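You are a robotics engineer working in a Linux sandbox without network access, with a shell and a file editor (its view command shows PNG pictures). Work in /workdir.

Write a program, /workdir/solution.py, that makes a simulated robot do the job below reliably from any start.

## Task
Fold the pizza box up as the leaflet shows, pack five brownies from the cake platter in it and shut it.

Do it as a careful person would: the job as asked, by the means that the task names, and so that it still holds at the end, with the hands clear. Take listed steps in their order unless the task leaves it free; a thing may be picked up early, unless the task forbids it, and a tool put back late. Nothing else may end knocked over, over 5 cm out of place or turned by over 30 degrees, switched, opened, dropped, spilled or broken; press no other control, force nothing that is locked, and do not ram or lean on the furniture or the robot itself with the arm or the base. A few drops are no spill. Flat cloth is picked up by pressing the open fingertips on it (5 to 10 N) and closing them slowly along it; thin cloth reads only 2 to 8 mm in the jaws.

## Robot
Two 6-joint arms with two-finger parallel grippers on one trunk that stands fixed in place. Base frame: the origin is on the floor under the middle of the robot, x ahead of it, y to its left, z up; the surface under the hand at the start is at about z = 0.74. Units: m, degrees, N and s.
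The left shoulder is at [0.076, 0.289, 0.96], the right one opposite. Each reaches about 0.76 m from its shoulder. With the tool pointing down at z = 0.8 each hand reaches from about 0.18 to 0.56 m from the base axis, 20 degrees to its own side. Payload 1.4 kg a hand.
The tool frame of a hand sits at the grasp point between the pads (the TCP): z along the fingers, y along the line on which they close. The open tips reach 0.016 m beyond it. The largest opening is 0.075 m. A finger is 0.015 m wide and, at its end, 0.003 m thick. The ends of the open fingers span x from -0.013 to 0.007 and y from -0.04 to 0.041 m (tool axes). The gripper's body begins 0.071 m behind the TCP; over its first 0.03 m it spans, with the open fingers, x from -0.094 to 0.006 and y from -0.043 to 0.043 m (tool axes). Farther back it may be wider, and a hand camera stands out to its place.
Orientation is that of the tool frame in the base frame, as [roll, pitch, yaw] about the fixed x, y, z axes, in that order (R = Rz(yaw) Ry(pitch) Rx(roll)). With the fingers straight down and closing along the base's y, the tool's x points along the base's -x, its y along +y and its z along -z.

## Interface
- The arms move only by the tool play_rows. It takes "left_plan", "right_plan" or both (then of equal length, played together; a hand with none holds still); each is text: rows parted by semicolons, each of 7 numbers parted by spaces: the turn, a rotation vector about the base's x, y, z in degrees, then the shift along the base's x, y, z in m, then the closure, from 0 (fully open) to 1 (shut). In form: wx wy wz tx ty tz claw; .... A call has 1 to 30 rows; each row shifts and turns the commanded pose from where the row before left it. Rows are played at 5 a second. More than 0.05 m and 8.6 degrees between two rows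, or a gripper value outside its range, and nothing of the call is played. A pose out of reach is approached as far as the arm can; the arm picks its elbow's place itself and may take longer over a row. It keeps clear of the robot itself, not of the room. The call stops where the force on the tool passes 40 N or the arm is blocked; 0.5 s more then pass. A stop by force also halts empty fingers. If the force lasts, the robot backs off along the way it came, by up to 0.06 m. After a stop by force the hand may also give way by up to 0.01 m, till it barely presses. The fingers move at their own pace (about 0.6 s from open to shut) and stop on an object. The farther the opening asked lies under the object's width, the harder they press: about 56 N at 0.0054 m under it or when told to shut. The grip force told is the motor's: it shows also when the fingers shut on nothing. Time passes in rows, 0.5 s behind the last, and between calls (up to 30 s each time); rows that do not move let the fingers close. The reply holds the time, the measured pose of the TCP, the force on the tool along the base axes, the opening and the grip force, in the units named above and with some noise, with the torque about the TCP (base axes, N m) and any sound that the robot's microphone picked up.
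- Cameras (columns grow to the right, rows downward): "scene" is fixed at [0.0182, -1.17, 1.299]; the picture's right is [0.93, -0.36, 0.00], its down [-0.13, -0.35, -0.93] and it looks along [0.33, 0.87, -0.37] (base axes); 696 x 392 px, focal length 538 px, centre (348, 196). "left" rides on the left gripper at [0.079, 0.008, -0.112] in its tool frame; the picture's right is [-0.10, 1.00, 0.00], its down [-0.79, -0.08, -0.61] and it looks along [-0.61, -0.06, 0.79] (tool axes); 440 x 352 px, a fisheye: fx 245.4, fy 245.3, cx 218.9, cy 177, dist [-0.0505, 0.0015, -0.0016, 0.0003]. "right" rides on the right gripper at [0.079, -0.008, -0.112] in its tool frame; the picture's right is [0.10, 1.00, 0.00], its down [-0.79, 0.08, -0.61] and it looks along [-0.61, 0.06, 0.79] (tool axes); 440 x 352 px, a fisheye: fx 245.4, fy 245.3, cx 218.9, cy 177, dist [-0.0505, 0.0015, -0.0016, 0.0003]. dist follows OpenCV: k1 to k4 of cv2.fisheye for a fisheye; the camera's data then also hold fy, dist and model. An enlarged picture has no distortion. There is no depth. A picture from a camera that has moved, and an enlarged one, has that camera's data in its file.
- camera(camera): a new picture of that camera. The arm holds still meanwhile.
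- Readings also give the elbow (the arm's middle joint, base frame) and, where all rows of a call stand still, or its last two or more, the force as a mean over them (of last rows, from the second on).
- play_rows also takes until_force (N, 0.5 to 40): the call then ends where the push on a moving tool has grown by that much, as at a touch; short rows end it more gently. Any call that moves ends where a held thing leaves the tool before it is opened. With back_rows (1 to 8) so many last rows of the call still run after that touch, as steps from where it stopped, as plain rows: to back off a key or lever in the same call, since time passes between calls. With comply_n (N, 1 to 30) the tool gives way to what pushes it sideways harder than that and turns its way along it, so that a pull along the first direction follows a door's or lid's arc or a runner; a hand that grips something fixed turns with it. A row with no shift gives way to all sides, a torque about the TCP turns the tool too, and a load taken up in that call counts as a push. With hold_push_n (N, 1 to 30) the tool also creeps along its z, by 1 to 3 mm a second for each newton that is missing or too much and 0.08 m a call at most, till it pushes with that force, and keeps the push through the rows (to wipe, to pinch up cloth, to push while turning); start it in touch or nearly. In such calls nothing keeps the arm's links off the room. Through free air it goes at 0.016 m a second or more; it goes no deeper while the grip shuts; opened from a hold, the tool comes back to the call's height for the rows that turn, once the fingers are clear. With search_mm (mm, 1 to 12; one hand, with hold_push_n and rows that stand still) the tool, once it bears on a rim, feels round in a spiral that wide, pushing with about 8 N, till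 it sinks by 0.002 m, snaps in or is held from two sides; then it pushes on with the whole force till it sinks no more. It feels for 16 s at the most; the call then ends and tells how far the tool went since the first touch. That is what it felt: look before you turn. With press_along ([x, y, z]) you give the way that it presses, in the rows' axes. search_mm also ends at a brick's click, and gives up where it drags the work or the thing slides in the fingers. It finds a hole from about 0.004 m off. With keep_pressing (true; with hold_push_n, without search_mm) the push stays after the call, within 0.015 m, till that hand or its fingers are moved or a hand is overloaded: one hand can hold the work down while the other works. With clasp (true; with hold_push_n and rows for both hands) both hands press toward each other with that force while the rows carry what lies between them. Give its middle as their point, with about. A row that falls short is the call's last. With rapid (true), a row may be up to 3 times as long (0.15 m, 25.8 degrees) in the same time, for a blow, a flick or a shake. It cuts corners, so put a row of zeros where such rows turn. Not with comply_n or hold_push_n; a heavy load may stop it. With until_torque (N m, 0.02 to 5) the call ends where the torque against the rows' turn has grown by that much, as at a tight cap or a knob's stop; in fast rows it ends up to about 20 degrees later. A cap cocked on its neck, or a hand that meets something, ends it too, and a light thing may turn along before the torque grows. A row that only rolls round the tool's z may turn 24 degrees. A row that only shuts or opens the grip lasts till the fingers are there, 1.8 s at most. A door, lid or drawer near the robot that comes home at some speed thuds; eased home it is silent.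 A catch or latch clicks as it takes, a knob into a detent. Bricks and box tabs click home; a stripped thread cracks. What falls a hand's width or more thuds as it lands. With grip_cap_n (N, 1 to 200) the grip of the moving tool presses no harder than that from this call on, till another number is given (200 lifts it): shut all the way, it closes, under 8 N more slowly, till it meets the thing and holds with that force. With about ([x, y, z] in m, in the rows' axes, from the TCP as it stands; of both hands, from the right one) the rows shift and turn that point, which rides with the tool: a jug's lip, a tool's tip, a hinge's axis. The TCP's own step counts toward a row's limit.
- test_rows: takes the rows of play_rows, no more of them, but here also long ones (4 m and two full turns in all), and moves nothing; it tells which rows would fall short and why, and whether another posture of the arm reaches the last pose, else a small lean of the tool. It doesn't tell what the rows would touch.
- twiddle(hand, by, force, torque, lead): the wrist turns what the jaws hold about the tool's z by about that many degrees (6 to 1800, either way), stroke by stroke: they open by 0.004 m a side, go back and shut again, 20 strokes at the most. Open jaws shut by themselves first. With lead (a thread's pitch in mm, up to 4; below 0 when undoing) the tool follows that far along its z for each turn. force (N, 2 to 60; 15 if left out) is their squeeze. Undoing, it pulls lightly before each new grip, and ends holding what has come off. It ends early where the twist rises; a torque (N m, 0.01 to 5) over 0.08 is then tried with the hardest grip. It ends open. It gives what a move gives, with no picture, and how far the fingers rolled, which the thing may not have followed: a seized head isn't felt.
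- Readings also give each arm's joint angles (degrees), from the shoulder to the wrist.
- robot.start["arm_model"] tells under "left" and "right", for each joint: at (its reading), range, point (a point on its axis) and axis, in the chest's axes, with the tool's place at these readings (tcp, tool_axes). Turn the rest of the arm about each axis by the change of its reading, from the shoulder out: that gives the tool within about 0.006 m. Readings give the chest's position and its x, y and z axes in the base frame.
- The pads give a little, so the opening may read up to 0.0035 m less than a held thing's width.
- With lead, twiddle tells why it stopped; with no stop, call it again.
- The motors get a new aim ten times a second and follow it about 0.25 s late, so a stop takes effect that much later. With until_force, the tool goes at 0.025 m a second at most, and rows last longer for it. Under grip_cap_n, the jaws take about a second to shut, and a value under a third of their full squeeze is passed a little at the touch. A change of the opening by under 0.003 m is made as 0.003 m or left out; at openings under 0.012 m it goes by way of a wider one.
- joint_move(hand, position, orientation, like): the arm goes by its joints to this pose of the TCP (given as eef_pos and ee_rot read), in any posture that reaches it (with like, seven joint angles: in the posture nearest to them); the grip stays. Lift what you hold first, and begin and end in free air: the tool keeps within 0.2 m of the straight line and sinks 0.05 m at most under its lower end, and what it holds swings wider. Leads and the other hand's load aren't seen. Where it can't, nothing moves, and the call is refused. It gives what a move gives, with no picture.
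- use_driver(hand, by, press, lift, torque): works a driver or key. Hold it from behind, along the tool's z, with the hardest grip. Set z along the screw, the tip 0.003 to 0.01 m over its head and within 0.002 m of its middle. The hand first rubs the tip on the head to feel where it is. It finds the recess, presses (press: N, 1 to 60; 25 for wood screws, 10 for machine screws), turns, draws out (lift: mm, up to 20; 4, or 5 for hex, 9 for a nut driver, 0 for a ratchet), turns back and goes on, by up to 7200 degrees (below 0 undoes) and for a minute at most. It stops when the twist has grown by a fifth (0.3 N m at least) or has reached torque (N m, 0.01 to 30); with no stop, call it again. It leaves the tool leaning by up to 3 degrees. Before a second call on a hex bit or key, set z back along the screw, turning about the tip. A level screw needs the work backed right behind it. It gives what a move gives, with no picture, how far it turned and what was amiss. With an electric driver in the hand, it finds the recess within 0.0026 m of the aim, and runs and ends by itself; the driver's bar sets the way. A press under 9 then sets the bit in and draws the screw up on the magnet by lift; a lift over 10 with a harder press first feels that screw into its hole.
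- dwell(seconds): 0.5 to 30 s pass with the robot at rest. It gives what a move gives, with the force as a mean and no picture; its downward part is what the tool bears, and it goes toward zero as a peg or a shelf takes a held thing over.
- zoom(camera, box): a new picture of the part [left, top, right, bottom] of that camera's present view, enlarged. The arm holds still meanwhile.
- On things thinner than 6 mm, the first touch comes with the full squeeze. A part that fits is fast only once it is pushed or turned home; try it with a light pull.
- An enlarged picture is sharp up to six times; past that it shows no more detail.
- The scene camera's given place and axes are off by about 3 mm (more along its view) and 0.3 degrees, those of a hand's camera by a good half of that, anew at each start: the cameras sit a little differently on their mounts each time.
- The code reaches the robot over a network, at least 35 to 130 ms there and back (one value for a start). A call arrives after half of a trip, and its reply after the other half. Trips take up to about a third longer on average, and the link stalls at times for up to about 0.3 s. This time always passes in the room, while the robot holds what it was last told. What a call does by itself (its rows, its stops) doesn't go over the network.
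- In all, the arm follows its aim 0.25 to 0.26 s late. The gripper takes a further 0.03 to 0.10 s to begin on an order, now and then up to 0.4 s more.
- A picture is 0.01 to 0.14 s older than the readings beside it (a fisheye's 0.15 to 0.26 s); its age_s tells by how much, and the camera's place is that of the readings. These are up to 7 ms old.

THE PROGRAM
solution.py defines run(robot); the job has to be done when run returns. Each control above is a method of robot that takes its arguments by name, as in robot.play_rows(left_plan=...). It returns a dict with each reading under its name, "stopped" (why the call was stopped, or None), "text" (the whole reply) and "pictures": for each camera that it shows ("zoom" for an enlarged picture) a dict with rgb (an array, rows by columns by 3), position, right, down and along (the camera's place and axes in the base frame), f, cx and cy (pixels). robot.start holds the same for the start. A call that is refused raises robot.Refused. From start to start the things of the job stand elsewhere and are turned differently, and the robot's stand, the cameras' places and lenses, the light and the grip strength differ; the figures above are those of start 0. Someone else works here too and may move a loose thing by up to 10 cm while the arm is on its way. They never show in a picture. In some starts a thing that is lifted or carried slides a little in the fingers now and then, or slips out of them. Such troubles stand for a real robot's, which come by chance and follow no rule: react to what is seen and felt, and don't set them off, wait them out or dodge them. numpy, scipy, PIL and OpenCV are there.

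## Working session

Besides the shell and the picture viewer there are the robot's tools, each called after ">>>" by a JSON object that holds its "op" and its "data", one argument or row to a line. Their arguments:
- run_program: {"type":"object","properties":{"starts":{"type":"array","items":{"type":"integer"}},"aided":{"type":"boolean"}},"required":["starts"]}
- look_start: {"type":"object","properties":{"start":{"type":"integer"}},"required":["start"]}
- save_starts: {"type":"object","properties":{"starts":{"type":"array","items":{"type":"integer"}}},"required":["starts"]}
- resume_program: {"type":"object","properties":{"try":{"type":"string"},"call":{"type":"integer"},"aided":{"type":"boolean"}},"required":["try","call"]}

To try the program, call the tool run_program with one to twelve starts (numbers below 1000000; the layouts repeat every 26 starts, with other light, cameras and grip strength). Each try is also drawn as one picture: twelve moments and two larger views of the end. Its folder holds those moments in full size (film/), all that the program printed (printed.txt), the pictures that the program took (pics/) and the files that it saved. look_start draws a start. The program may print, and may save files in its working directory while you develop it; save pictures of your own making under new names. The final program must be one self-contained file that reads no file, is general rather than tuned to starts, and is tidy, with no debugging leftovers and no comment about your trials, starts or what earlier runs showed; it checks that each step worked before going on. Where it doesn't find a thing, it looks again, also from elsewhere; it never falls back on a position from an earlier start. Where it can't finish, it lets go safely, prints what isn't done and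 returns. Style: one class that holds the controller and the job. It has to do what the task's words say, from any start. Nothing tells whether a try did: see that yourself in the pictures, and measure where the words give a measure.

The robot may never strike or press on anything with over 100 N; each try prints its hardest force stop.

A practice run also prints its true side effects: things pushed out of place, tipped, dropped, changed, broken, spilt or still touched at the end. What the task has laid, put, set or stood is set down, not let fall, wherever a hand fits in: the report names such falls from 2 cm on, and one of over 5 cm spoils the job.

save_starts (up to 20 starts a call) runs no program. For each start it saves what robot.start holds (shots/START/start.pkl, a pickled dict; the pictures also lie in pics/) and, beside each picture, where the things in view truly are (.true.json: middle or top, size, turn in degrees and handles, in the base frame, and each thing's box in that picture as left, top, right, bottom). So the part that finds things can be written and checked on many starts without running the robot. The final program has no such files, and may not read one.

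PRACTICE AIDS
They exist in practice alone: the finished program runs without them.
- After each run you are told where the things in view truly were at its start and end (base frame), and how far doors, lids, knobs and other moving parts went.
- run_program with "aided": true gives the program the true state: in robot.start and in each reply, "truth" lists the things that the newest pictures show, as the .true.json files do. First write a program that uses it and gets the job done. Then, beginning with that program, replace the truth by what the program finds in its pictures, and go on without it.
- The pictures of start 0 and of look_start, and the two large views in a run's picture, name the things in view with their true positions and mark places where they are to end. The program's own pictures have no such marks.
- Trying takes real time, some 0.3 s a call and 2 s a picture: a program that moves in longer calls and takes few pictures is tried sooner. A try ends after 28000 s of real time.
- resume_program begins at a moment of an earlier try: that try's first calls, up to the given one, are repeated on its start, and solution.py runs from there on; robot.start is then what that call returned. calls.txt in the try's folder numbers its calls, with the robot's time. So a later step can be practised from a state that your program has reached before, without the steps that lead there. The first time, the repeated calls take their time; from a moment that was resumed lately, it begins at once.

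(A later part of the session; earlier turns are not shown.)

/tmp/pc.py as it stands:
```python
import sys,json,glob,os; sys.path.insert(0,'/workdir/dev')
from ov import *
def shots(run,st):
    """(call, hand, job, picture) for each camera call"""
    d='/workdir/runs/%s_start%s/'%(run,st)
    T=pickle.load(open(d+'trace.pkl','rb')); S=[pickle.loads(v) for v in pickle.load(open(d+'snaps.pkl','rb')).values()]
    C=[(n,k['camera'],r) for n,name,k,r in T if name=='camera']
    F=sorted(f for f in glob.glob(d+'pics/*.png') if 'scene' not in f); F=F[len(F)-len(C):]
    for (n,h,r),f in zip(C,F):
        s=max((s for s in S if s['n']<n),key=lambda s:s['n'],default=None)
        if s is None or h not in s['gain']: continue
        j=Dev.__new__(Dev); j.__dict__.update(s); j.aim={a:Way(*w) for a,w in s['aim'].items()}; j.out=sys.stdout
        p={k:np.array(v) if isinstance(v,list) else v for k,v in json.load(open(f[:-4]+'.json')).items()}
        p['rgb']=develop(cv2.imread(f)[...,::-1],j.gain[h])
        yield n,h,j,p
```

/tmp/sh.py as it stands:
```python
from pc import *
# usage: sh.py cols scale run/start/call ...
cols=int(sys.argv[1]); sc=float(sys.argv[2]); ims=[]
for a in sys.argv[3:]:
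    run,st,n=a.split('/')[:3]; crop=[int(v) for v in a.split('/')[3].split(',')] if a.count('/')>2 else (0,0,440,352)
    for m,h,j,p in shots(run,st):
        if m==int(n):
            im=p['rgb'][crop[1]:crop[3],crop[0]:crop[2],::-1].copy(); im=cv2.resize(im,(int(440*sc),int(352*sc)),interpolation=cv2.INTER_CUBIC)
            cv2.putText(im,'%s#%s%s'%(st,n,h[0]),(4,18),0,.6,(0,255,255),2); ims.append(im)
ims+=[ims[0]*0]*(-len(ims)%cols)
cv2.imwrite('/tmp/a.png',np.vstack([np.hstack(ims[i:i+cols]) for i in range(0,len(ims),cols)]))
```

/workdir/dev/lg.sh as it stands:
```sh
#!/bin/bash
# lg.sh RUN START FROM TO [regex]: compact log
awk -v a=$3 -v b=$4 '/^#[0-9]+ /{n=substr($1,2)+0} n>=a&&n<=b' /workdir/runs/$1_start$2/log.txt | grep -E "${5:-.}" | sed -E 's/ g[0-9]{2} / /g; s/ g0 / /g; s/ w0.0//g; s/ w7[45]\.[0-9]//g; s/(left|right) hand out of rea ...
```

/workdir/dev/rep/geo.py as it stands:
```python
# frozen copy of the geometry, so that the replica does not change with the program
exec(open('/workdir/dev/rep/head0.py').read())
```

```bash
cd /workdir; W=190 dev/lg.sh 101 91 430 520 | cut -c1-200 | head -70
```

```text
#430 look_in SEE l ok 0.95 120 est 409,125,0.4 FW~87(90)±1 WT~77(85)±4 IW~110(94)±4 BW~25(24)±3 FL~75(77)±10 fS~91(90)±1 fFE~81(90)±3 fBE~100(100)±5 fW~89(93)±5 nS~90(90)±1 nFE~77(90)±3 nBE~
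MARK stage7 #430 nFE=90 nBE=88 IW=94 WT=85 nS=90 FW=90 nW=93 BW=24 L=2 FL=77 fFE=90 fW=93 fBE=100 fS=90
#431 take_box |l -16,97,100 w29.8 F0,0,1 
#432 take_box SEE l ok 0.91 220 est 408,122,0.5 FW~87(90)±1 WT~74(85)±4 IW~111(94)±4 BW~24(24)±2 FL~75(77)±10 fS~90(90)±1 fFE~82(90)±1 fBE~101(100)±4 fW~91(93)±3 nS~90(90)±1 nFE~77(90)±3 nBE
#433 take_box |l -18,98,64 w29.8 F-0,0,1 
#434 take_box |l -18,99,27 w29.8 F-0,-0,0 
#435 take_box B421,117,0.0 IW=96 |l -19,99,25 w9.0 F0,0,2 
#436 slide B421,145,0.0 |l -17,129,25 w9.0 F1,-0,-1 
#437 hold_stil |l -18,100,24 w9.0 F0,-1,12 
#438 lower_lid |r -30,-376,174 F-0,-1,-1 
#439 lower_lid |r -30,-312,54 F0,-1,0 
#440 lower_lid L=12 |r -30,-83,183 F0,0,0 
#441 leave_box WT=83 |l -21,96,70 w29.8 F-0,0,-1 
#442 lower_lid |l 0,111,30 F0,0,1 
#443 lower_lid |l -2,106,26 F0,0,0 
#444 lower_lid B421,149,-1.0 L=74 |r -33,-1,82 F-1,-0,1 
#445 lower_lid |l -1,138,80 F-0,-1,0 
#446 lower_lid nBE=91 BW=90 |l -1,128,111 F-2,-1,-0 
#447 lower_lid B421,141,-2.0 FL=79 L=81 |l 2,84,81 F2,3,0 
#448 lower_lid FL=77 L=79 |r -33,-4,77 F-2,-6,7 |l 1,89,74 F-2,0,2 
#449 lower_lid L=83 FL=61 |l 0,127,78 F-1,-1,0 
#450 lower_lid B421,142,-2.0 L=86 FL=41 |r -33,0,62 F-3,-4,7 
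#452 lower_lid L=88 FL=23 |r -32,2,61 F-1,-2,12 
#453 lower_lid FL=46 L=58 |r -33,1,164 F-1,-1,-0 |l 0,198,151 F0,-0,-1 
#454 park |r -105,-598,235 w73.5 F1,-1,0 
#455 inspect |l 2,128,153 F1,0,1 
#456 inspect SEE l ok 0.65 113 est 406,148,-1.4 FW~88(90)±2 WT~72(83)±3 IW~120(96)±3 BW~85(90)±2 L~92(58)±2 FL~72(46)±3 fS~93(90)±1 fFE~82(90)±3 fBE~102(100)±5 fW~91(93)±4 nS~91(90)±1 nFE~77
#457 take_box |l -16,98,99 w30.0 F1,-1,1 
#458 take_box SEE l ok 0.79 186 est 406,148,-1.3 FW~88(90)±1 WT~71(83)±3 IW~121(96)±3 BW~22(90)±4 L~0(58)±4 FL~72(46)±3 fS~93(90)±1 fFE~83(90)±2 fBE~102(100)±5 fW~91(93)±4 nS~90(90)±1 nFE~77
#459 take_box |l -16,98,64 w30.0 F1,-1,0 
#460 take_box fBE=92 |l -18,97,26 w30.0 F-0,-0,1 
#461 take_box IW=98 |l -19,98,24 w8.8 F-0,1,0 
#462 hold_stil |l -17,99,24 w8.8 F2,-2,13 
#463 lower_lid |r -32,-372,181 F0,-0,1 
#464 lower_lid |r -34,-310,60 F1,-1,-0 
#465 lower_lid L=56 |r -32,-82,191 F1,2,-1 
#466 leave_box WT=81 |l -16,96,73 w29.8 F1,-1,-1 
#467 lower_lid |l -2,113,26 F0,0,-0 
#468 lower_lid |l -1,107,27 F1,0,-0 
#469 lower_lid B433,169,0.0 tilt19 L=62 |r -25,39,209 F-6,-10,20 
#470 lower_lid B439,207,-7.0 WT=80 IW=100 |l -3,147,72 F-0,-0,-1 
#471 lower_lid L=61 |l -4,130,102 F-1,-1,1 
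#472 lower_lid |l 0,130,104 F-1,-1,-1 
#473 lower_lid nW=94 |l -2,80,71 F1,2,-1 
#474 lower_lid B444,218,-9.0 nW=101 nS=92 nBE=137 |r -16,40,151 F-3,-6,15 |l -1,89,63 F-1,-1,-0 
#475 lower_lid nW=103 |l -2,129,76 F-2,-2,1 
#476 lower_lid L=62 nW=106 |r -15,47,147 F-3,-5,16 
#477 lower_lid L=66 nW=116 BW=69 |r -24,6,99 F2,0,2 
#478 lower_lid nW=114 nBE=139 |l -2,130,101 F-0,-1,-0 
#479 lower_lid |l 0,130,104 F1,-1,-1 
#480 lower_lid |l -1,73,74 F1,1,-1 
#481 lower_lid nW=113 nBE=144 BW=70 |r -27,6,95 F-2,-4,7 |l -0,90,63 F-1,-1,1 
#482 lower_lid B444,219,-9.0 nBE=145 |l -1,129,76 F-2,-1,1 
#483 lower_lid L=82 FL=43 nW=105 nBE=169 BW=69 |r -26,16,82 F-1,-1,7 
#484 lower_lid L=77 nW=102 nBE=167 BW=63 FL=46 |r -29,-4,84 F1,1,1 
#485 lower_lid |l -1,130,101 F0,0,-1 
#486 lower_lid |l -1,69,71 F2,0,-0 
#487 lower_lid nBE=170 BW=70 |r -30,5,81 F-0,-3,5 |l -3,88,61 F-2,-1,0 
#488 lower_lid L=81 nBE=171 |l -0,129,77 F-1,-0,0 
#489 lower_lid FL=43 L=83 BW=68 |r -30,6,76 F-1,-3,8 
#490 lower_lid L=74 nBE=168 BW=67 FL=46 |r -32,-7,80 F0,1,0 
#491 lower_lid L=76 nW=101 nBE=172 BW=76 |r -32,3,174 F-1,-3,-1 |l -1,199,147 F0,-1,-0 
#492 park |r -90,-600,234 w73.3 F2,0,2 
#493 inspect fW=101 |l -2,130,146 F-0,-1,1 
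#494 inspect SEE l ok 0.70 60 anew est 430,222,-8.7 FW~86(90)±2 WT~72(79)±3 IW~121(100)±3 BW~86(76)±2 L~66(76)±2 FL~74(46)±3 fS~92(90)±1 fFE~82(90)±3 fBE~102(92)±6 fW~90(101)±4 nS~91(92)±1 n
#495 park |l -163,210,225 F1,1,1 
#496 lower_lid fBE=172 |r -63,-137,185 F1,1,1 
#497 lower_lid fS=92 |r -64,-104,165 F-0,-1,-1 
#498 lower_lid |l -2,113,28 F-1,-0,-1 
#499 lower_lid B444,218,-9.0 |l -2,106,23 F4,1,-1 
```

```bash
cd /tmp; python3 sh.py 3 1.2 101/91/456 101/88/418 101/97/-1 2>&1 | tail -3; cd /workdir; for s in 88 93 95 96 97 77 79 92 94 64; do echo "== $s"; grep -n "stage7" runs/101_start$s/log.txt | cut -c1-140; done
```

```text
== 88
400:MARK stage7 #392 t801 nBE=103 nS=90 nFE=90 BW=25 WT=85 nW=92 IW=94 FW=90 FL=77 fFE=90 fS=90 fW=93 fBE=103
== 93
375:MARK stage7 #371 t751 L=2 nS=90 nFE=90 fW=92 FL=78 nW=93 BW=25 nBE=102 FW=90 WT=86 IW=93 fS=90 fBE=103 fFE=90
== 95
465:MARK stage7 #448 t876 nBE=102 BW=21 nS=90 nW=92 IW=90 WT=89 L=3 FW=89 nFE=90 FL=80 fFE=90 fS=91 fW=93 fBE=103
== 96
383:MARK stage7 #378 t762 nBE=102 BW=23 nW=93 L=2 nFE=90 nS=90 FW=89 WT=90 IW=90 FL=79 fFE=90 fS=91 fW=92 fBE=103
== 97
368:MARK stage7 #365 t759 BW=24 fBE=103 fS=91 nBE=102 nFE=90 nS=90 WT=89 IW=90 FL=78 FW=89 fW=94 nW=92 fFE=90
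== 77
411:MARK stage7 #409 t864 nS=90 nBE=103 nFE=90 BW=23 FW=90 WT=85 nW=92 IW=94 fS=90 L=3 FL=77 fW=93 fBE=98 fFE=90
== 79
374:MARK stage7 #371 t764 BW=24 nFE=90 FW=89 WT=89 nBE=102 IW=90 fBE=103 nS=89 FL=79 fW=94 nW=92 fS=91 fFE=90
== 92
405:MARK stage7 #398 t827 BW=22 L=-2 fBE=102 nBE=103 fW=94 nW=93 fS=90 nS=90 FL=79 nFE=90 FW=90 WT=85 IW=94 fFE=90
== 94
440:MARK stage7 #421 t833 WT=87 FW=89 IW=92 fFE=90 nBE=102 nFE=90 BW=22 fS=90 nW=92 nS=90 FL=79 fBE=103 fW=94
== 64
480:MARK stage7 #464 t921 WT=88 IW=91 FW=89 nBE=102 BW=23 nFE=90 nW=93 fFE=90 nS=90 FL=78 fS=91 fW=95 fBE=103
```

```bash
cd /workdir; cat /tmp/sh.py; cat dev/lg.sh; ls dev; cat /tmp/l6.py
```

```text
from pc import *
# usage: sh.py cols scale run/start/call ...
cols=int(sys.argv[1]); sc=float(sys.argv[2]); ims=[]
for a in sys.argv[3:]:
    run,st,n=a.split('/')[:3]; crop=[int(v) for v in a.split('/')[3].split(',')] if a.count('/')>2 else (0,0,440,352)
    for m,h,j,p in shots(run,st):
        if m==int(n):
            im=p['rgb'][crop[1]:crop[3],crop[0]:crop[2],::-1].copy(); im=cv2.resize(im,(int(440*sc),int(352*sc)),interpolation=cv2.INTER_CUBIC)
            cv2.putText(im,'%s#%s%s'%(st,n,h[0]),(4,18),0,.6,(0,255,255),2); ims.append(im)
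ims+=[ims[0]*0]*(-len(ims)%cols)
cv2.imwrite('/tmp/a.png',np.vstack([np.hstack(ims[i:i+cols]) for i in range(0,len(ims),cols)]))
#!/bin/bash
# lg.sh RUN START FROM TO [regex]: compact log
awk -v a=$3 -v b=$4 '/^#[0-9]+ /{n=substr($1,2)+0} n>=a&&n<=b' /workdir/runs/$1_start$2/log.txt | grep -E "${5:-.}" | sed -E 's/ g[0-9]{2} / /g; s/ g0 / /g; s/ w0.0//g; s/ w7[45]\.[0-9]//g; s/(left|right) hand out of reach.*(would meet the|joint) ([a-z0-9]+).*short by ([0-9.]+) m.*/OOR \3 \4/; s/ t[0-9]+ / /; s/:[0-9]+//; s/ cpu.*//; s/[a-zA-Z]+~-?[01]\(-?[012]\)±[0-9]+ ?//g; s/ +/ /g' | cut -c1-${W:-150}
arm_arm.pkl
cal1.pkl
cal1.py
cal2.py
cal20.pkl
cal3.py
ev.py
exp0.py
fake.py
flap.py
kin0.py
ko.py
ko2.py
ko3.py
leaflet.png
lg.sh
lib0.py
lib1.py
lib2.py
mk.sh
mont.py
old
ov.py
pin.py
pin2.py
pinch0.py
pst.py
pw.py
rep
rv.py
show.py
snap.py
stat.py
stitch.py
strokes.py
sub.py
tab.py
top.png
trace.py
v3.py
vev.py
vis0.py
wl.py
wrap.py
exec(open('/workdir/dev/rep/lab.py').read())
def f(seed):
    j=setup(seed,(.37,0,0),dict(fS=(92,91),nS=(92,91),fFE=(85,90),nFE=(85,90),fBE=(85,85),nBE=(85,85),FW=(90,90),WT=(90,90),IW=(90,90)),log='/tmp/rep/l%d.txt'%seed)
    j.stage=5; t=time.time()
    try: j.go()
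    except GiveUp as e: return 'GIVEUP %s'%e
    except Exception: return traceback.format_exc()[-600:]
    return ' '.join('%s%.0f'%(short(n),a) for n,a in j.w.angles().items())+' t%.0f real%.0f'%(j.w.t,time.time()-t)
def g(seed):
    j=setup(seed,(.37,0,0),dict(fS=(92,91),nS=(92,91),fFE=(85,90),nFE=(85,90),fBE=(85,85),nBE=(85,85),FW=(90,90),WT=(90,90),IW=(90,90)),log='/tmp/rep/l%d.txt'%seed,blind=False)
    j.stage=5; t=time.time()
    try: j.go()
    except GiveUp as e: return 'GIVEUP %s'%e
    except Exception: return traceback.format_exc()[-600:]
    return ' '.join('%s%.0f'%(short(n),a) for n,a in j.w.angles().items())+' t%.0f real%.0f'%(j.w.t,time.time()-t)
for r in pmap(g,(1,4)): print(r)
```

```bash
cd /workdir; for sa in 93:371 95:448 96:378 97:365 77:409 79:371 92:398 94:421 64:464; do s=${sa%:*}; a=${sa#*:}; echo "== $s"; W=130 dev/lg.sh 101 $s $((a+7)) $((a+28)) "lower_lid" | head -16 | tail -13 | sed 's/lower_lid //'; done
```

```text
== 93
#383 |l 2,112,28 F0,1,1 
#384 |l -1,104,26 F-1,-0,1 
#385 L=72 |r -2,-2,87 F-1,-1,1 
#386 |l 3,139,81 F0,0,-1 
#387 BW=91 |l 2,128,112 F-1,-0,1 
#388 |l -0,130,110 F-1,-1,-0 
#389 B356,141,-2.0 FL=91 L=78 |l 0,83,81 F1,3,-1 
#390 FL=95 L=77 |r -1,-2,81 F-2,-6,8 |l -0,89,66 F-0,-2,1 
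#391 |l 0,127,78 F-0,-0,-0 
#392 B359,148,-2.0 |r 2,7,82 F-1,-4,11 
#393 L=80 FL=78 |r 2,-2,82 F1,2,0 
#394 BW=87 |l -0,127,111 F0,-0,-1 
#395 B360,138,-2.0 L=81 |l 2,79,87 F2,5,3 
== 95
#461 |l 2,112,30 F1,1,0 
#462 |l -1,106,27 F0,0,1 
#463 L=75 |r -2,-5,83 F-1,-1,0 
#464 |l 0,140,80 F-1,0,-1 
#465 BW=91 |l 0,130,111 F-1,-1,0 
#466 B342,148,0.0 L=80 |l 1,81,82 F-0,2,1 
#467 B342,149,0.0 FL=84 L=76 |r -3,-3,81 F-3,-6,8 |l 3,91,65 F-0,0,0 
#468 |l 2,129,79 F-1,-0,1 
#469 B344,155,0.0 |r -0,4,81 F-3,-6,12 
#470 L=78 FL=79 |r 1,-2,80 F1,2,0 
#471 |l 3,131,111 F0,0,0 
#472 B345,153,0.0 L=82 FL=74 |l 4,82,87 F0,6,4 
#473 B345,151,0.0 L=85 FL=49 |r -1,-1,66 F-1,-2,4 |l 0,89,69 F-0,-0,1 
== 96
#390 |l 0,113,28 F-0,0,1 
#391 |l -0,106,26 F0,-0,1 
#392 L=72 |r -3,-3,87 F-1,-1,1 
#393 |l 0,140,79 F0,0,-0 
#394 BW=91 |l 0,130,110 F-1,-1,1 
#395 B357,136,-2.0 FL=91 L=78 |l -1,82,80 F-0,1,-1 
#396 B357,137,-2.0 FL=95 L=77 |r -3,-1,81 F-2,-5,7 |l -2,90,62 F-1,-0,0 
#397 |l -1,128,77 F-2,-1,0 
#398 |r -3,-1,81 F-3,-7,12 
#399 L=78 FL=92 |r -1,-5,83 F2,1,0 
#400 BW=89 |l 0,129,109 F-0,-0,-1 
#401 B357,133,-2.0 L=81 FL=90 |l 1,77,81 F0,4,0 
#402 B357,132,-2.0 FL=95 L=77 |r -2,-2,82 F-2,-6,7 |l -2,90,63 F-1,-1,0 
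== 97
#374 |r -2,-309,60 F0,-1,0 
#375 L=9 |r 2,-82,191 F0,0,0 
#377 |l 0,111,27 F0,0,1 
#378 |l -0,105,27 F1,0,0 
#379 L=69 |r -1,-1,91 F-1,-1,1 
#380 |l -0,139,79 F0,1,-1 
#381 BW=91 |l 0,129,109 F-1,-0,-0 
#382 FL=100 L=75 |l -1,81,78 F0,1,0 
#383 L=87 FL=91 |r -1,2,66 F-2,-1,1 |l -2,89,63 F-2,-1,1 
#384 |l -2,127,77 F-1,-1,-0 
#385 L=94 FL=86 |r -2,0,52 F-1,-2,2 
#387 |r -0,2,53 F1,0,8 
#388 BW=88 |r -0,4,170 F0,-1,-1 |l -2,198,150 F-0,-1,-1 
== 77
#419 |r -31,-309,61 F-0,-0,1 
#420 L=12 |r -30,-81,192 F0,1,-0 
#422 |l 0,111,29 F-1,-0,0 
#423 |l -1,105,27 F0,0,0 
#424 L=71 |r -32,-1,90 F-2,-1,1 
#425 |l -1,137,80 F-1,-2,-0 
#426 BW=91 |l 0,128,111 F-1,-2,-0 
#427 B370,145,-1.0 FL=97 L=76 |l 1,82,79 F2,2,-0 
#428 B370,143,-1.0 FL=91 L=88 |r -32,0,65 F-2,-2,2 |l -1,89,64 F-1,-0,1 
#429 |l 0,127,79 F-1,-2,0 
#430 L=94 FL=86 |r -32,0,53 F-1,-2,2 
#432 |r -32,1,54 F-1,-1,8 
#433 nBE=92 |r -32,5,173 F-0,-0,-1 |l 0,199,151 F1,1,-0 
== 79
#380 |r 5,-311,59 F0,-1,1 
#381 L=9 |r -1,-83,187 F1,0,-1 
#383 |l 1,111,30 F0,-0,0 
#384 |l 1,104,26 F0,-0,1 
#385 L=71 |r -5,-2,87 F-2,-1,1 
#386 |l -1,139,80 F-1,-1,-0 
#387 BW=91 |l 0,128,111 F-1,-1,1 
#388 FL=101 L=76 |l 2,82,79 F1,2,-1 
#389 B365,146,0.0 L=89 FL=90 |r -4,-3,59 F-2,-1,1 |l -1,88,64 F-0,-1,0 
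#390 |l -2,126,77 F-1,-1,0 
#391 L=92 FL=88 |r -3,-1,52 F-1,-2,3 
#393 |r -3,1,53 F0,-1,10 
#394 BW=90 |r -2,2,167 F0,0,1 |l -1,199,151 F-0,0,-1 
== 92
#408 |r -4,-308,58 F0,-1,0 
#409 L=9 |r -5,-81,190 F1,1,-0 
#411 |l -0,112,29 F-0,1,1 
#412 |l -2,106,26 F-0,0,0 
#413 B353,158,-1.0 L=69 BW=91 |r -7,1,89 F-1,-1,0 
#414 |l 0,139,79 F1,-0,-1 
#415 |l -0,129,109 F-0,-1,-0 
#416 FL=105 L=74 BW=87 |l 1,82,81 F1,3,-1 
#417 B353,156,-1.0 L=88 FL=90 |r -8,2,64 F-1,-0,1 |l 0,91,62 F-1,0,-0 
#418 |l -0,127,77 F-1,-0,-0 
#419 L=94 FL=86 BW=88 |r -8,2,52 F-1,-2,3 
#421 |r -7,3,53 F0,-1,9 
#422 |r -6,5,172 F-1,-1,-1 |l 0,198,150 F-1,0,-1 
== 94
#430 |r -1,-311,60 F-0,-0,0 
#431 L=11 |r -1,-84,189 F1,0,0 
#433 |l 2,111,30 F-1,0,0 
#434 |l -2,105,26 F-1,-0,0 
#435 B353,147,-1.0 L=71 |r -3,-2,90 F-1,-1,2 
#436 |l 0,141,81 F-0,1,-1 
#437 BW=91 |l -0,130,111 F-0,-0,0 
#438 B353,145,-1.0 FL=104 L=77 |l 1,83,77 F2,3,0 
#439 B353,144,-1.0 L=90 FL=89 |r -4,-1,61 F-2,-1,1 |l -0,90,65 F-1,-2,1 
#440 |l -0,128,79 F-2,-2,0 
#441 L=94 FL=86 |r -4,-2,54 F-2,-2,3 
#443 |r -3,-1,55 F-0,-3,10 
#444 |r -3,3,168 F-0,-0,-1 |l -0,199,151 F-1,0,-1 
== 64
#474 |r 1,-309,62 F-0,0,0 
#475 L=10 |r -3,-80,189 F2,1,1 
#477 |l 2,111,28 F0,-0,1 
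#478 |l -1,105,25 F-0,-0,1 
#479 L=70 |r -6,-1,89 F-1,-1,1 
#480 |l -0,140,80 F-0,-0,-1 
#481 BW=91 |l 1,130,111 F0,-1,1 
#482 FL=100 L=73 |l 1,83,79 F1,2,0 
#483 B370,153,1.0 L=87 FL=91 |r -6,-0,64 F-1,-2,2 |l 0,89,64 F-1,-1,1 
#484 |l 2,129,78 F0,-1,0 
#485 L=94 FL=86 |r -6,-0,51 F-1,-2,2 
#487 |r -6,2,51 F1,-1,7 
#488 BW=88 |r -4,4,174 F-1,1,0 |l 2,200,150 F-1,-0,-1 
```

```bash
cd /tmp; python3 sh.py 3 1.2 101/91/456 101/91/494 101/91/432 2>&1 | tail -3
```

```text
(no output)
```

View /tmp/a.png

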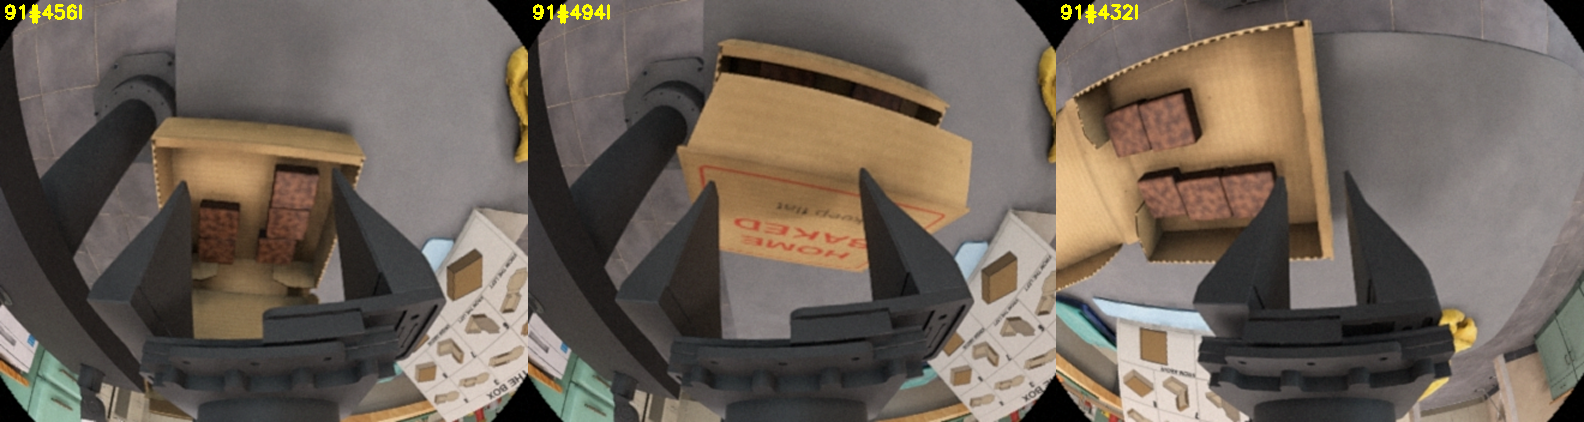

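```bash
cd /workdir; grep -n "def finger_faces" -A12 src/a_head.py; grep -n "^TIP\|^OPEN\|^SET\|def attitude" -A1 src/a_head.py; grep -n "def in_box" -A5 src/*.py
```

```text
105:def finger_faces(width):
106-    """The wedge that holds both fingers, in the tool frame: outward normals and their distances."""
107-    normals = np.array([[0, 0, 1], [1, 0, 0], [-1, 0, 0.6], [0, 1, 0.2], [0, -1, 0.2], [0, 0, -1]])
108-    lengths = np.linalg.norm(normals, axis=1)
109-    return normals / lengths[:, None], vec(0.016, 0.007, 0.0196, width / 2 + 0.0062, width / 2 + 0.0062, 0.071) / lengths
110-
111-
112-def forward(root, q):
113-    """TCP position and orientation, Jacobian, the joints' torque from the arm's weight, and spots on the forearm."""
114-    q = np.moveaxis(q, -1, 0)[..., None]
115-    swing = spin(q[0] * Z)
116-    outward, across, up = swing[..., 0], swing[..., 1], swing[..., 2]
117-    shoulder = root + 0.02 * outward
24:OPEN = 0.075
25:TIP = np.array([-0.001, 0, 0.016])      # between the fingers' ends, in the tool frame
26-HEEL = np.array([-0.094, 0, -0.071])    # the corner of the gripper's body that is opposite to the camera
--
74:def attitude(yaw=0, pitch=0, roll=0):
75-    """Tool pointing down. At yaw 0 it closes along Y, with its camera toward -X; pitch swings the tips to +X."""
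--
220:SET = 25                                                   # rows that a crease is held for, so that it takes a set
221-SIDE_PUSH = 158, 13                                        # how far and how hard the sides are pushed
src/b_see.py:73:    def in_box(self, hand, tip):
src/b_see.py-74-        """Where a point of the tool is in the box frame, and the tool's orientation there."""
src/b_see.py-75-        tcp, tool = self.true_pose(hand, loaded=True)
src/b_see.py-76-        origin, axes = self.box_frame()
src/b_see.py-77-        return (tcp + tool @ tip - origin) @ axes, axes.T @ tool
src/b_see.py-78-
```

```bash
cd /workdir; sed -n 1,60p dev/rep/lab.py | cut -c1-220; nproc; ls -t /tmp/l*.py | head -20
```

```text
# stage experiments in the replica, with an oracle in place of the pictures
import sys,os,time,io; os.environ['OMP_NUM_THREADS']=os.environ['OPENBLAS_NUM_THREADS']='1'
sys.path[:0]=['/workdir/dev/rep','/tmp']
import world, job, multiprocessing as mp
from job import *
cv2.setNumThreads(1); os.makedirs('/tmp/rep/x',exist_ok=True); os.chdir('/tmp/rep/x')
class Lab(Dev):
    NOISE=1.0; ANGLE=2.0
    def keep(s): pass
    def learn_fingertips(s,*a): pass
    def snap(s,hand): s.reading={**s.reading,**s.robot.camera(camera=hand)}; return s.reading['pictures'][hand]
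    def observe(s,hand,picture):
        if not s.w.blind: return super().observe(hand,picture)
        w,r=s.w,s.rng; o,R=w.box(); p=w.place(); tilt=np.arcsin(-R[2,1]); s.reset(TILT,tilt if s.state[TILT] else 0,0.01*(s.state[TILT]>0))
        o=o+R@(0.103*Y)-turn(Z,p[2])@(0.103*Y)
        s.reset(BOX,vec(*o[:2],np.radians(p[2]))+(s.bias+r.normal(size=3)*.6)*vec(.0012,.0012,.006)*s.NOISE,[.001,.001,.005])
        for h,a in w.angles().items():
            if s.doubt(h)>1 or abs(a-s.angle(h))>5: s.expect(h,a+r.normal()*s.ANGLE*(abs(a)>3),2)
        s.sighted.add(hand); s.say(s.head(),'SEE'); return True
    def jump(s,hand,way):
        q=s.motor_angles(hand,way)[0]; s.w.put_hand(hand,*forward(s.root[hand],q)[:2],way.width); s.w.advance(.1); s.reading=s.w.reply(); s.rebase(hand,way.width,True)
    def shot(s,text=''):
        if s.views is None: return
        im=np.concatenate([s.w.view(**v) for v in s.views],0); a=s.w.angles()
        for k,t in enumerate(('%.1f %s'%(s.w.t,text),' '.join('%s%.0f'%(n,s.A(n)) for n in s.show))): cv2.putText(im,t,(2,11+12*k),0,.38,(255,255,0),1)
        s.frames.append(im)
    def film(s,every,views,show):
        s.views,s.show=views,show; s.next=0
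        def hook(w):
            if every and w.t>=s.next: s.next=w.t+every; s.shot()
        s.w.hook=hook
    def save(s,cols=5,name='/tmp/a.png',pick=slice(None)):
        F=s.frames[pick]; F=F+[0*F[0]]*(-len(F)%cols); cv2.imwrite(name,np.concatenate([np.concatenate(F[i:i+cols],1) for i in range(0,len(F),cols)],0)[...,::-1])
    def A(s,*names): a=s.w.angles(); return vec(*[a[n] for n in HINGES if short(n) in names]) if len(names)>1 else [a[n] for n in HINGES if short(n)==names[0]][0]
    def peak(s,name):
        i=[short(n) for n in HINGES].index(name); v=np.degrees(s.w.peak[i]); s.w.peak[i]=-9; return v
def setup(seed,place=None,rests={},cls=None,log=False,blind=True,edge=None,**P):
    w=world.World(seed,blind=blind,**P); rests={[n for n in HINGES if short(n)==k][0]:v for k,v in rests.items()}
    if edge is not None:
        dx=edge-(w.m.geom('platter').pos[0]-.035)
        for g in ('table','platter'): w.m.geom(g).pos[0]+=dx
        for i in range(5): w.d.qpos[w.m.jnt_qposadr[w.m.body('b%d'%i).jntadr[0]]]+=dx
        w.m.bvh_aabb[w.m.body_bvhadr[0]:][:w.m.body_bvhnum[0],3]+=abs(dx)
    j=(cls or Lab)(w); j.w=w; j.rng=r=np.random.default_rng(seed+77); j.bias=r.normal(size=3); j.frames=[]; j.views=None
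    j.out=sys.stdout if log is True else open(log or '/dev/null','w')
    for h in HANDS:
        j.reset(ARM[h],w.err[h]+np.r_[np.zeros(12),r.normal(size=3)*.001*j.NOISE,np.zeros(6)],ARM_SPREAD*.1); j.jump(h,Way(vec(.3,.45*SIDE[h],.98),attitude(),OPEN,np.zeros(6)))
    if place is not None or rests: w.set_box(w.place() if place is None else vec(*place),rests); w.advance(.6)
    j.platter_edge=w.m.geom('platter').pos[0]-.036; j.table_edge=j.platter_edge-.35
    j.loose=[vec(*w.d.body('b%d'%i).xpos[:2],0,.9) for i in range(5)]
    b=w.blind; w.blind=True; j.observe('left',None); j.observe('right',None); w.blind=b; w.peak[:]=0; j.reading=w.reply(); return j
def _call(a):
    try: return _F(*a) if isinstance(a,tuple) else _F(a)
    except GiveUp as e: return 'GIVEUP %s'%e
def pmap(f,args):
    global _F; _F=f
    with mp.get_context('fork').Pool(2) as p: return p.map(_call,list(args),1)
def tips(j,h):
    p,R=j.w.tool(h); o,B=j.w.box(); w=j.w.d.qpos[j.w.fq[h]]
    return [((p+R@vec(-.001,k*(w[i]+.001),.016)-o)@B*1e3) for i,k in enumerate((1,-1))]
2
/tmp/lo.py
/tmp/l8.py
/tmp/l6.py
```

```bash
cd /workdir; cp -r src /tmp/src_32; cat /tmp/l8.py; cat dev/mk.sh; grep -n "friction\|mu" dev/rep/world.py | cut -c1-220 | head -20; grep -n "def __init__" -A8 dev/rep/world.py | cut -c1-240 | head -30
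```

```text
exec(open('/workdir/dev/rep/lab.py').read())
class L(Lab):
    def leave_box(s,*a):
        super().leave_box(*a); s.state[BOX][1]+=s.dy; 
    def in_front(s,*st):
        w=super().in_front(*st); return {'left':[x._replace(tcp=x.tcp+s.dz*Z) for x in w['left']]}
def f(seed,dy,dz):
    j=setup(seed,(.35,.12,0),dict(fS=(92,91),nS=(92,91),fFE=(85,90),nFE=(85,90),fBE=(95,95),nBE=(95,95),FW=(90,90),WT=(90,90),IW=(90,90),BW=(25,25),fW=(93,93),nW=(93,93),FL=(78,78)),cls=L,log='/tmp/rep/s%d_%d_%d.txt'%(seed,dy,dz))
    w=j.w; j.dy=dy/1e3; j.dz=dz/1e3
    for i in range(5):
        a=w.m.jnt_qposadr[w.m.body('b%d'%i).jntadr[0]]; w.d.qpos[a:a+7]=.35+j.SLOTS[i][0],.12+j.SLOTS[i][2],.7535,1,0,0,0
    w.advance(.3); t=time.time()
    try: j.lower_lid(0); j.park('right'); w.advance(3)
    except Exception: return traceback.format_exc()[-600:]
    return '%d %d %d '%(seed,dy,dz)+' '.join('%s%.0f'%(short(n),a) for n,a in j.w.angles().items() if short(n) in ('BW','L','FL','fW','nW'))+' t%.0f real%.0f'%(j.w.t,time.time()-t)+str((w.place()*[1e3,1e3,1]).round())
for r in pmap(f,[(s,dy,dz) for s in (1,4) for dy in (-6,6) for dz in (-6,6)]): print(r)
#!/bin/bash
cd /workdir; cat src/[a-y]_*.py dev/wrap.py $1 > solution.py; cp solution.py /tmp/job.py; python3 -m py_compile solution.py && rm -rf __pycache__
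2:import mujoco, pickle, json, glob, copy, numpy as np
6:P0 = dict(density=0.75, moment=1.25, keep=0.58, band=0.11, damp=0.012, mu_table=0.55, mu_pad=1.1, mu_card=0.72, dt=0.002, imp=0.998, tc=0.006,
36:            head = '<body name="%s" pos="%s"><joint name="%s" axis="%s" damping="%g" armature="%g" range="%s" solreflimit="0.006 1" solimplimit="0.99 0.999 0.01" solimpfriction="0.99 0.999 0.001" frictionloss="0.001" 
41:        J = lambda k, ax: '<joint name="%s%d" axis="%s" armature="%g" damping="%g" frictionloss="0.1" solimpfriction="0.999 0.9999 0.001" solreffriction="0.004 1"/>' % (h, k, ax, (0.032, 0.004)[k > 2], (5, 1.2)[k > 2]
58:    return '''<mujoco><compiler angle="radian"/><option timestep="%g" integrator="implicitfast" cone="elliptic" impratio="%g" noslip_iterations="%d" iterations="30" tolerance="1e-7"><flag multiccd="enable" sleep="enab
59:<default><geom %s/><default class="card"><geom density="%g" friction="%g" contype="1" conaffinity="15" priority="0" rgba="0.85 0.7 0.5 1"/></default>
60:<default class="table"><geom friction="%g" priority="1" contype="2" conaffinity="13" rgba="0.55 0.55 0.57 1"/></default>
61:<default class="pad"><geom friction="%g 0.003" condim="3" priority="2" contype="4" conaffinity="11" rgba="0.12 0.12 0.12 1"/></default>
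62:<default class="hull"><geom friction="0.5" priority="2" contype="4" conaffinity="11" rgba="0.13 0.13 0.13 1"/></default>
63:<default class="stick"><geom friction="0.5" priority="2" contype="4" conaffinity="11" group="4"/></default>
64:<default class="cake"><geom friction="0.8" priority="3" contype="8" conaffinity="15" solref="0.02 1" solimp="0.85 0.9 0.001" rgba="0.55 0.33 0.25 1"/></default></default>
65:<asset>%s</asset><worldbody>%s%s</worldbody><equality>%s</equality><actuator>%s</actuator></mujoco>''' % (
66:        P['dt'], P['impratio'], P['noslip'], soft, P['density'] / CARD, P['mu_card'], P['mu_table'], P['mu_pad'], ''.join(meshes), bodies, world,
75:        for k, sp in (('moment', .15), ('keep', .03), ('mu_table', .1), ('mu_pad', .08)): P[k] *= 1 + sp * rng.uniform(-1, 1)
79:        s.m = m = mujoco.MjModel.from_xml_string(build(P, {h: s.root[h] + s.err[h][12:15] for h in HANDS}, brownies)); s.d = d = mujoco.MjData(m)
99:        s.hinges(); mujoco.mj_forward(s.m, s.d)
104:        s.d.qpos[s.fq[h]] = width / 2; s.wgoal[h] = s.wnow[h] = width; s.d.ctrl[s.act[h][-1] + 1] = width / 2; s.queue = []; mujoco.mj_forward(s.m, s.d)
115:        mujoco.mj_rnePostConstraint(s.m, s.d); W = sum(s.d.body(n).cfrc_ext for n in (h, h + 'f1', h + 'f-1'))
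120:            mujoco.mj_contactForce(s.m, s.d, i, F); k = tuple(sorted(s.m.geom(g).name or s.m.body(s.m.geom_bodyid[g]).name for g in c.geom)); out[k] = out.get(k, 0) + F[0]
125:        over = th - s.rest; ex = np.sign(over) * np.maximum(np.abs(over) - e, 0)
72:    def __init__(s, n, blind=False, **P):
73-        s.P = P = {**P0, **P}; s.rng = rng = np.random.default_rng(n); s.blind = blind; s.n = n
74-        st, place, brownies = layout(n); s.cams = {h: {k: v for k, v in st['pictures'][h].items() if k != 'rgb'} for h in HANDS}; s.chest = np.array(st['chest position'])
75-        for k, sp in (('moment', .15), ('keep', .03), ('mu_table', .1), ('mu_pad', .08)): P[k] *= 1 + sp * rng.uniform(-1, 1)
76-        s.root = {h: vec(.06, y, 0) + s.chest for h, y in zip(HANDS, (.3, -.3))}; s.err = {h: rng.normal(size=21).clip(-2, 2) * ARM_SPREAD * .7 * P['err'] for h in HANDS}
77-        for h in HANDS: s.err[h][6:12] = np.abs(s.err[h][6:12]) * .5
78-        s.wave = {h: (rng.normal(size=(6, 6)) * 2, rng.uniform(0, 7, 6)) for h in HANDS}; s.phase = rng.uniform(0, 7, (4, 12))
79-        s.m = m = mujoco.MjModel.from_xml_string(build(P, {h: s.root[h] + s.err[h][12:15] for h in HANDS}, brownies)); s.d = d = mujoco.MjData(m)
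80-        s.hj = np.array([m.joint(h).id for h in HINGES]); s.hq, s.hv = m.jnt_qposadr[s.hj], m.jnt_dofadr[s.hj]
```

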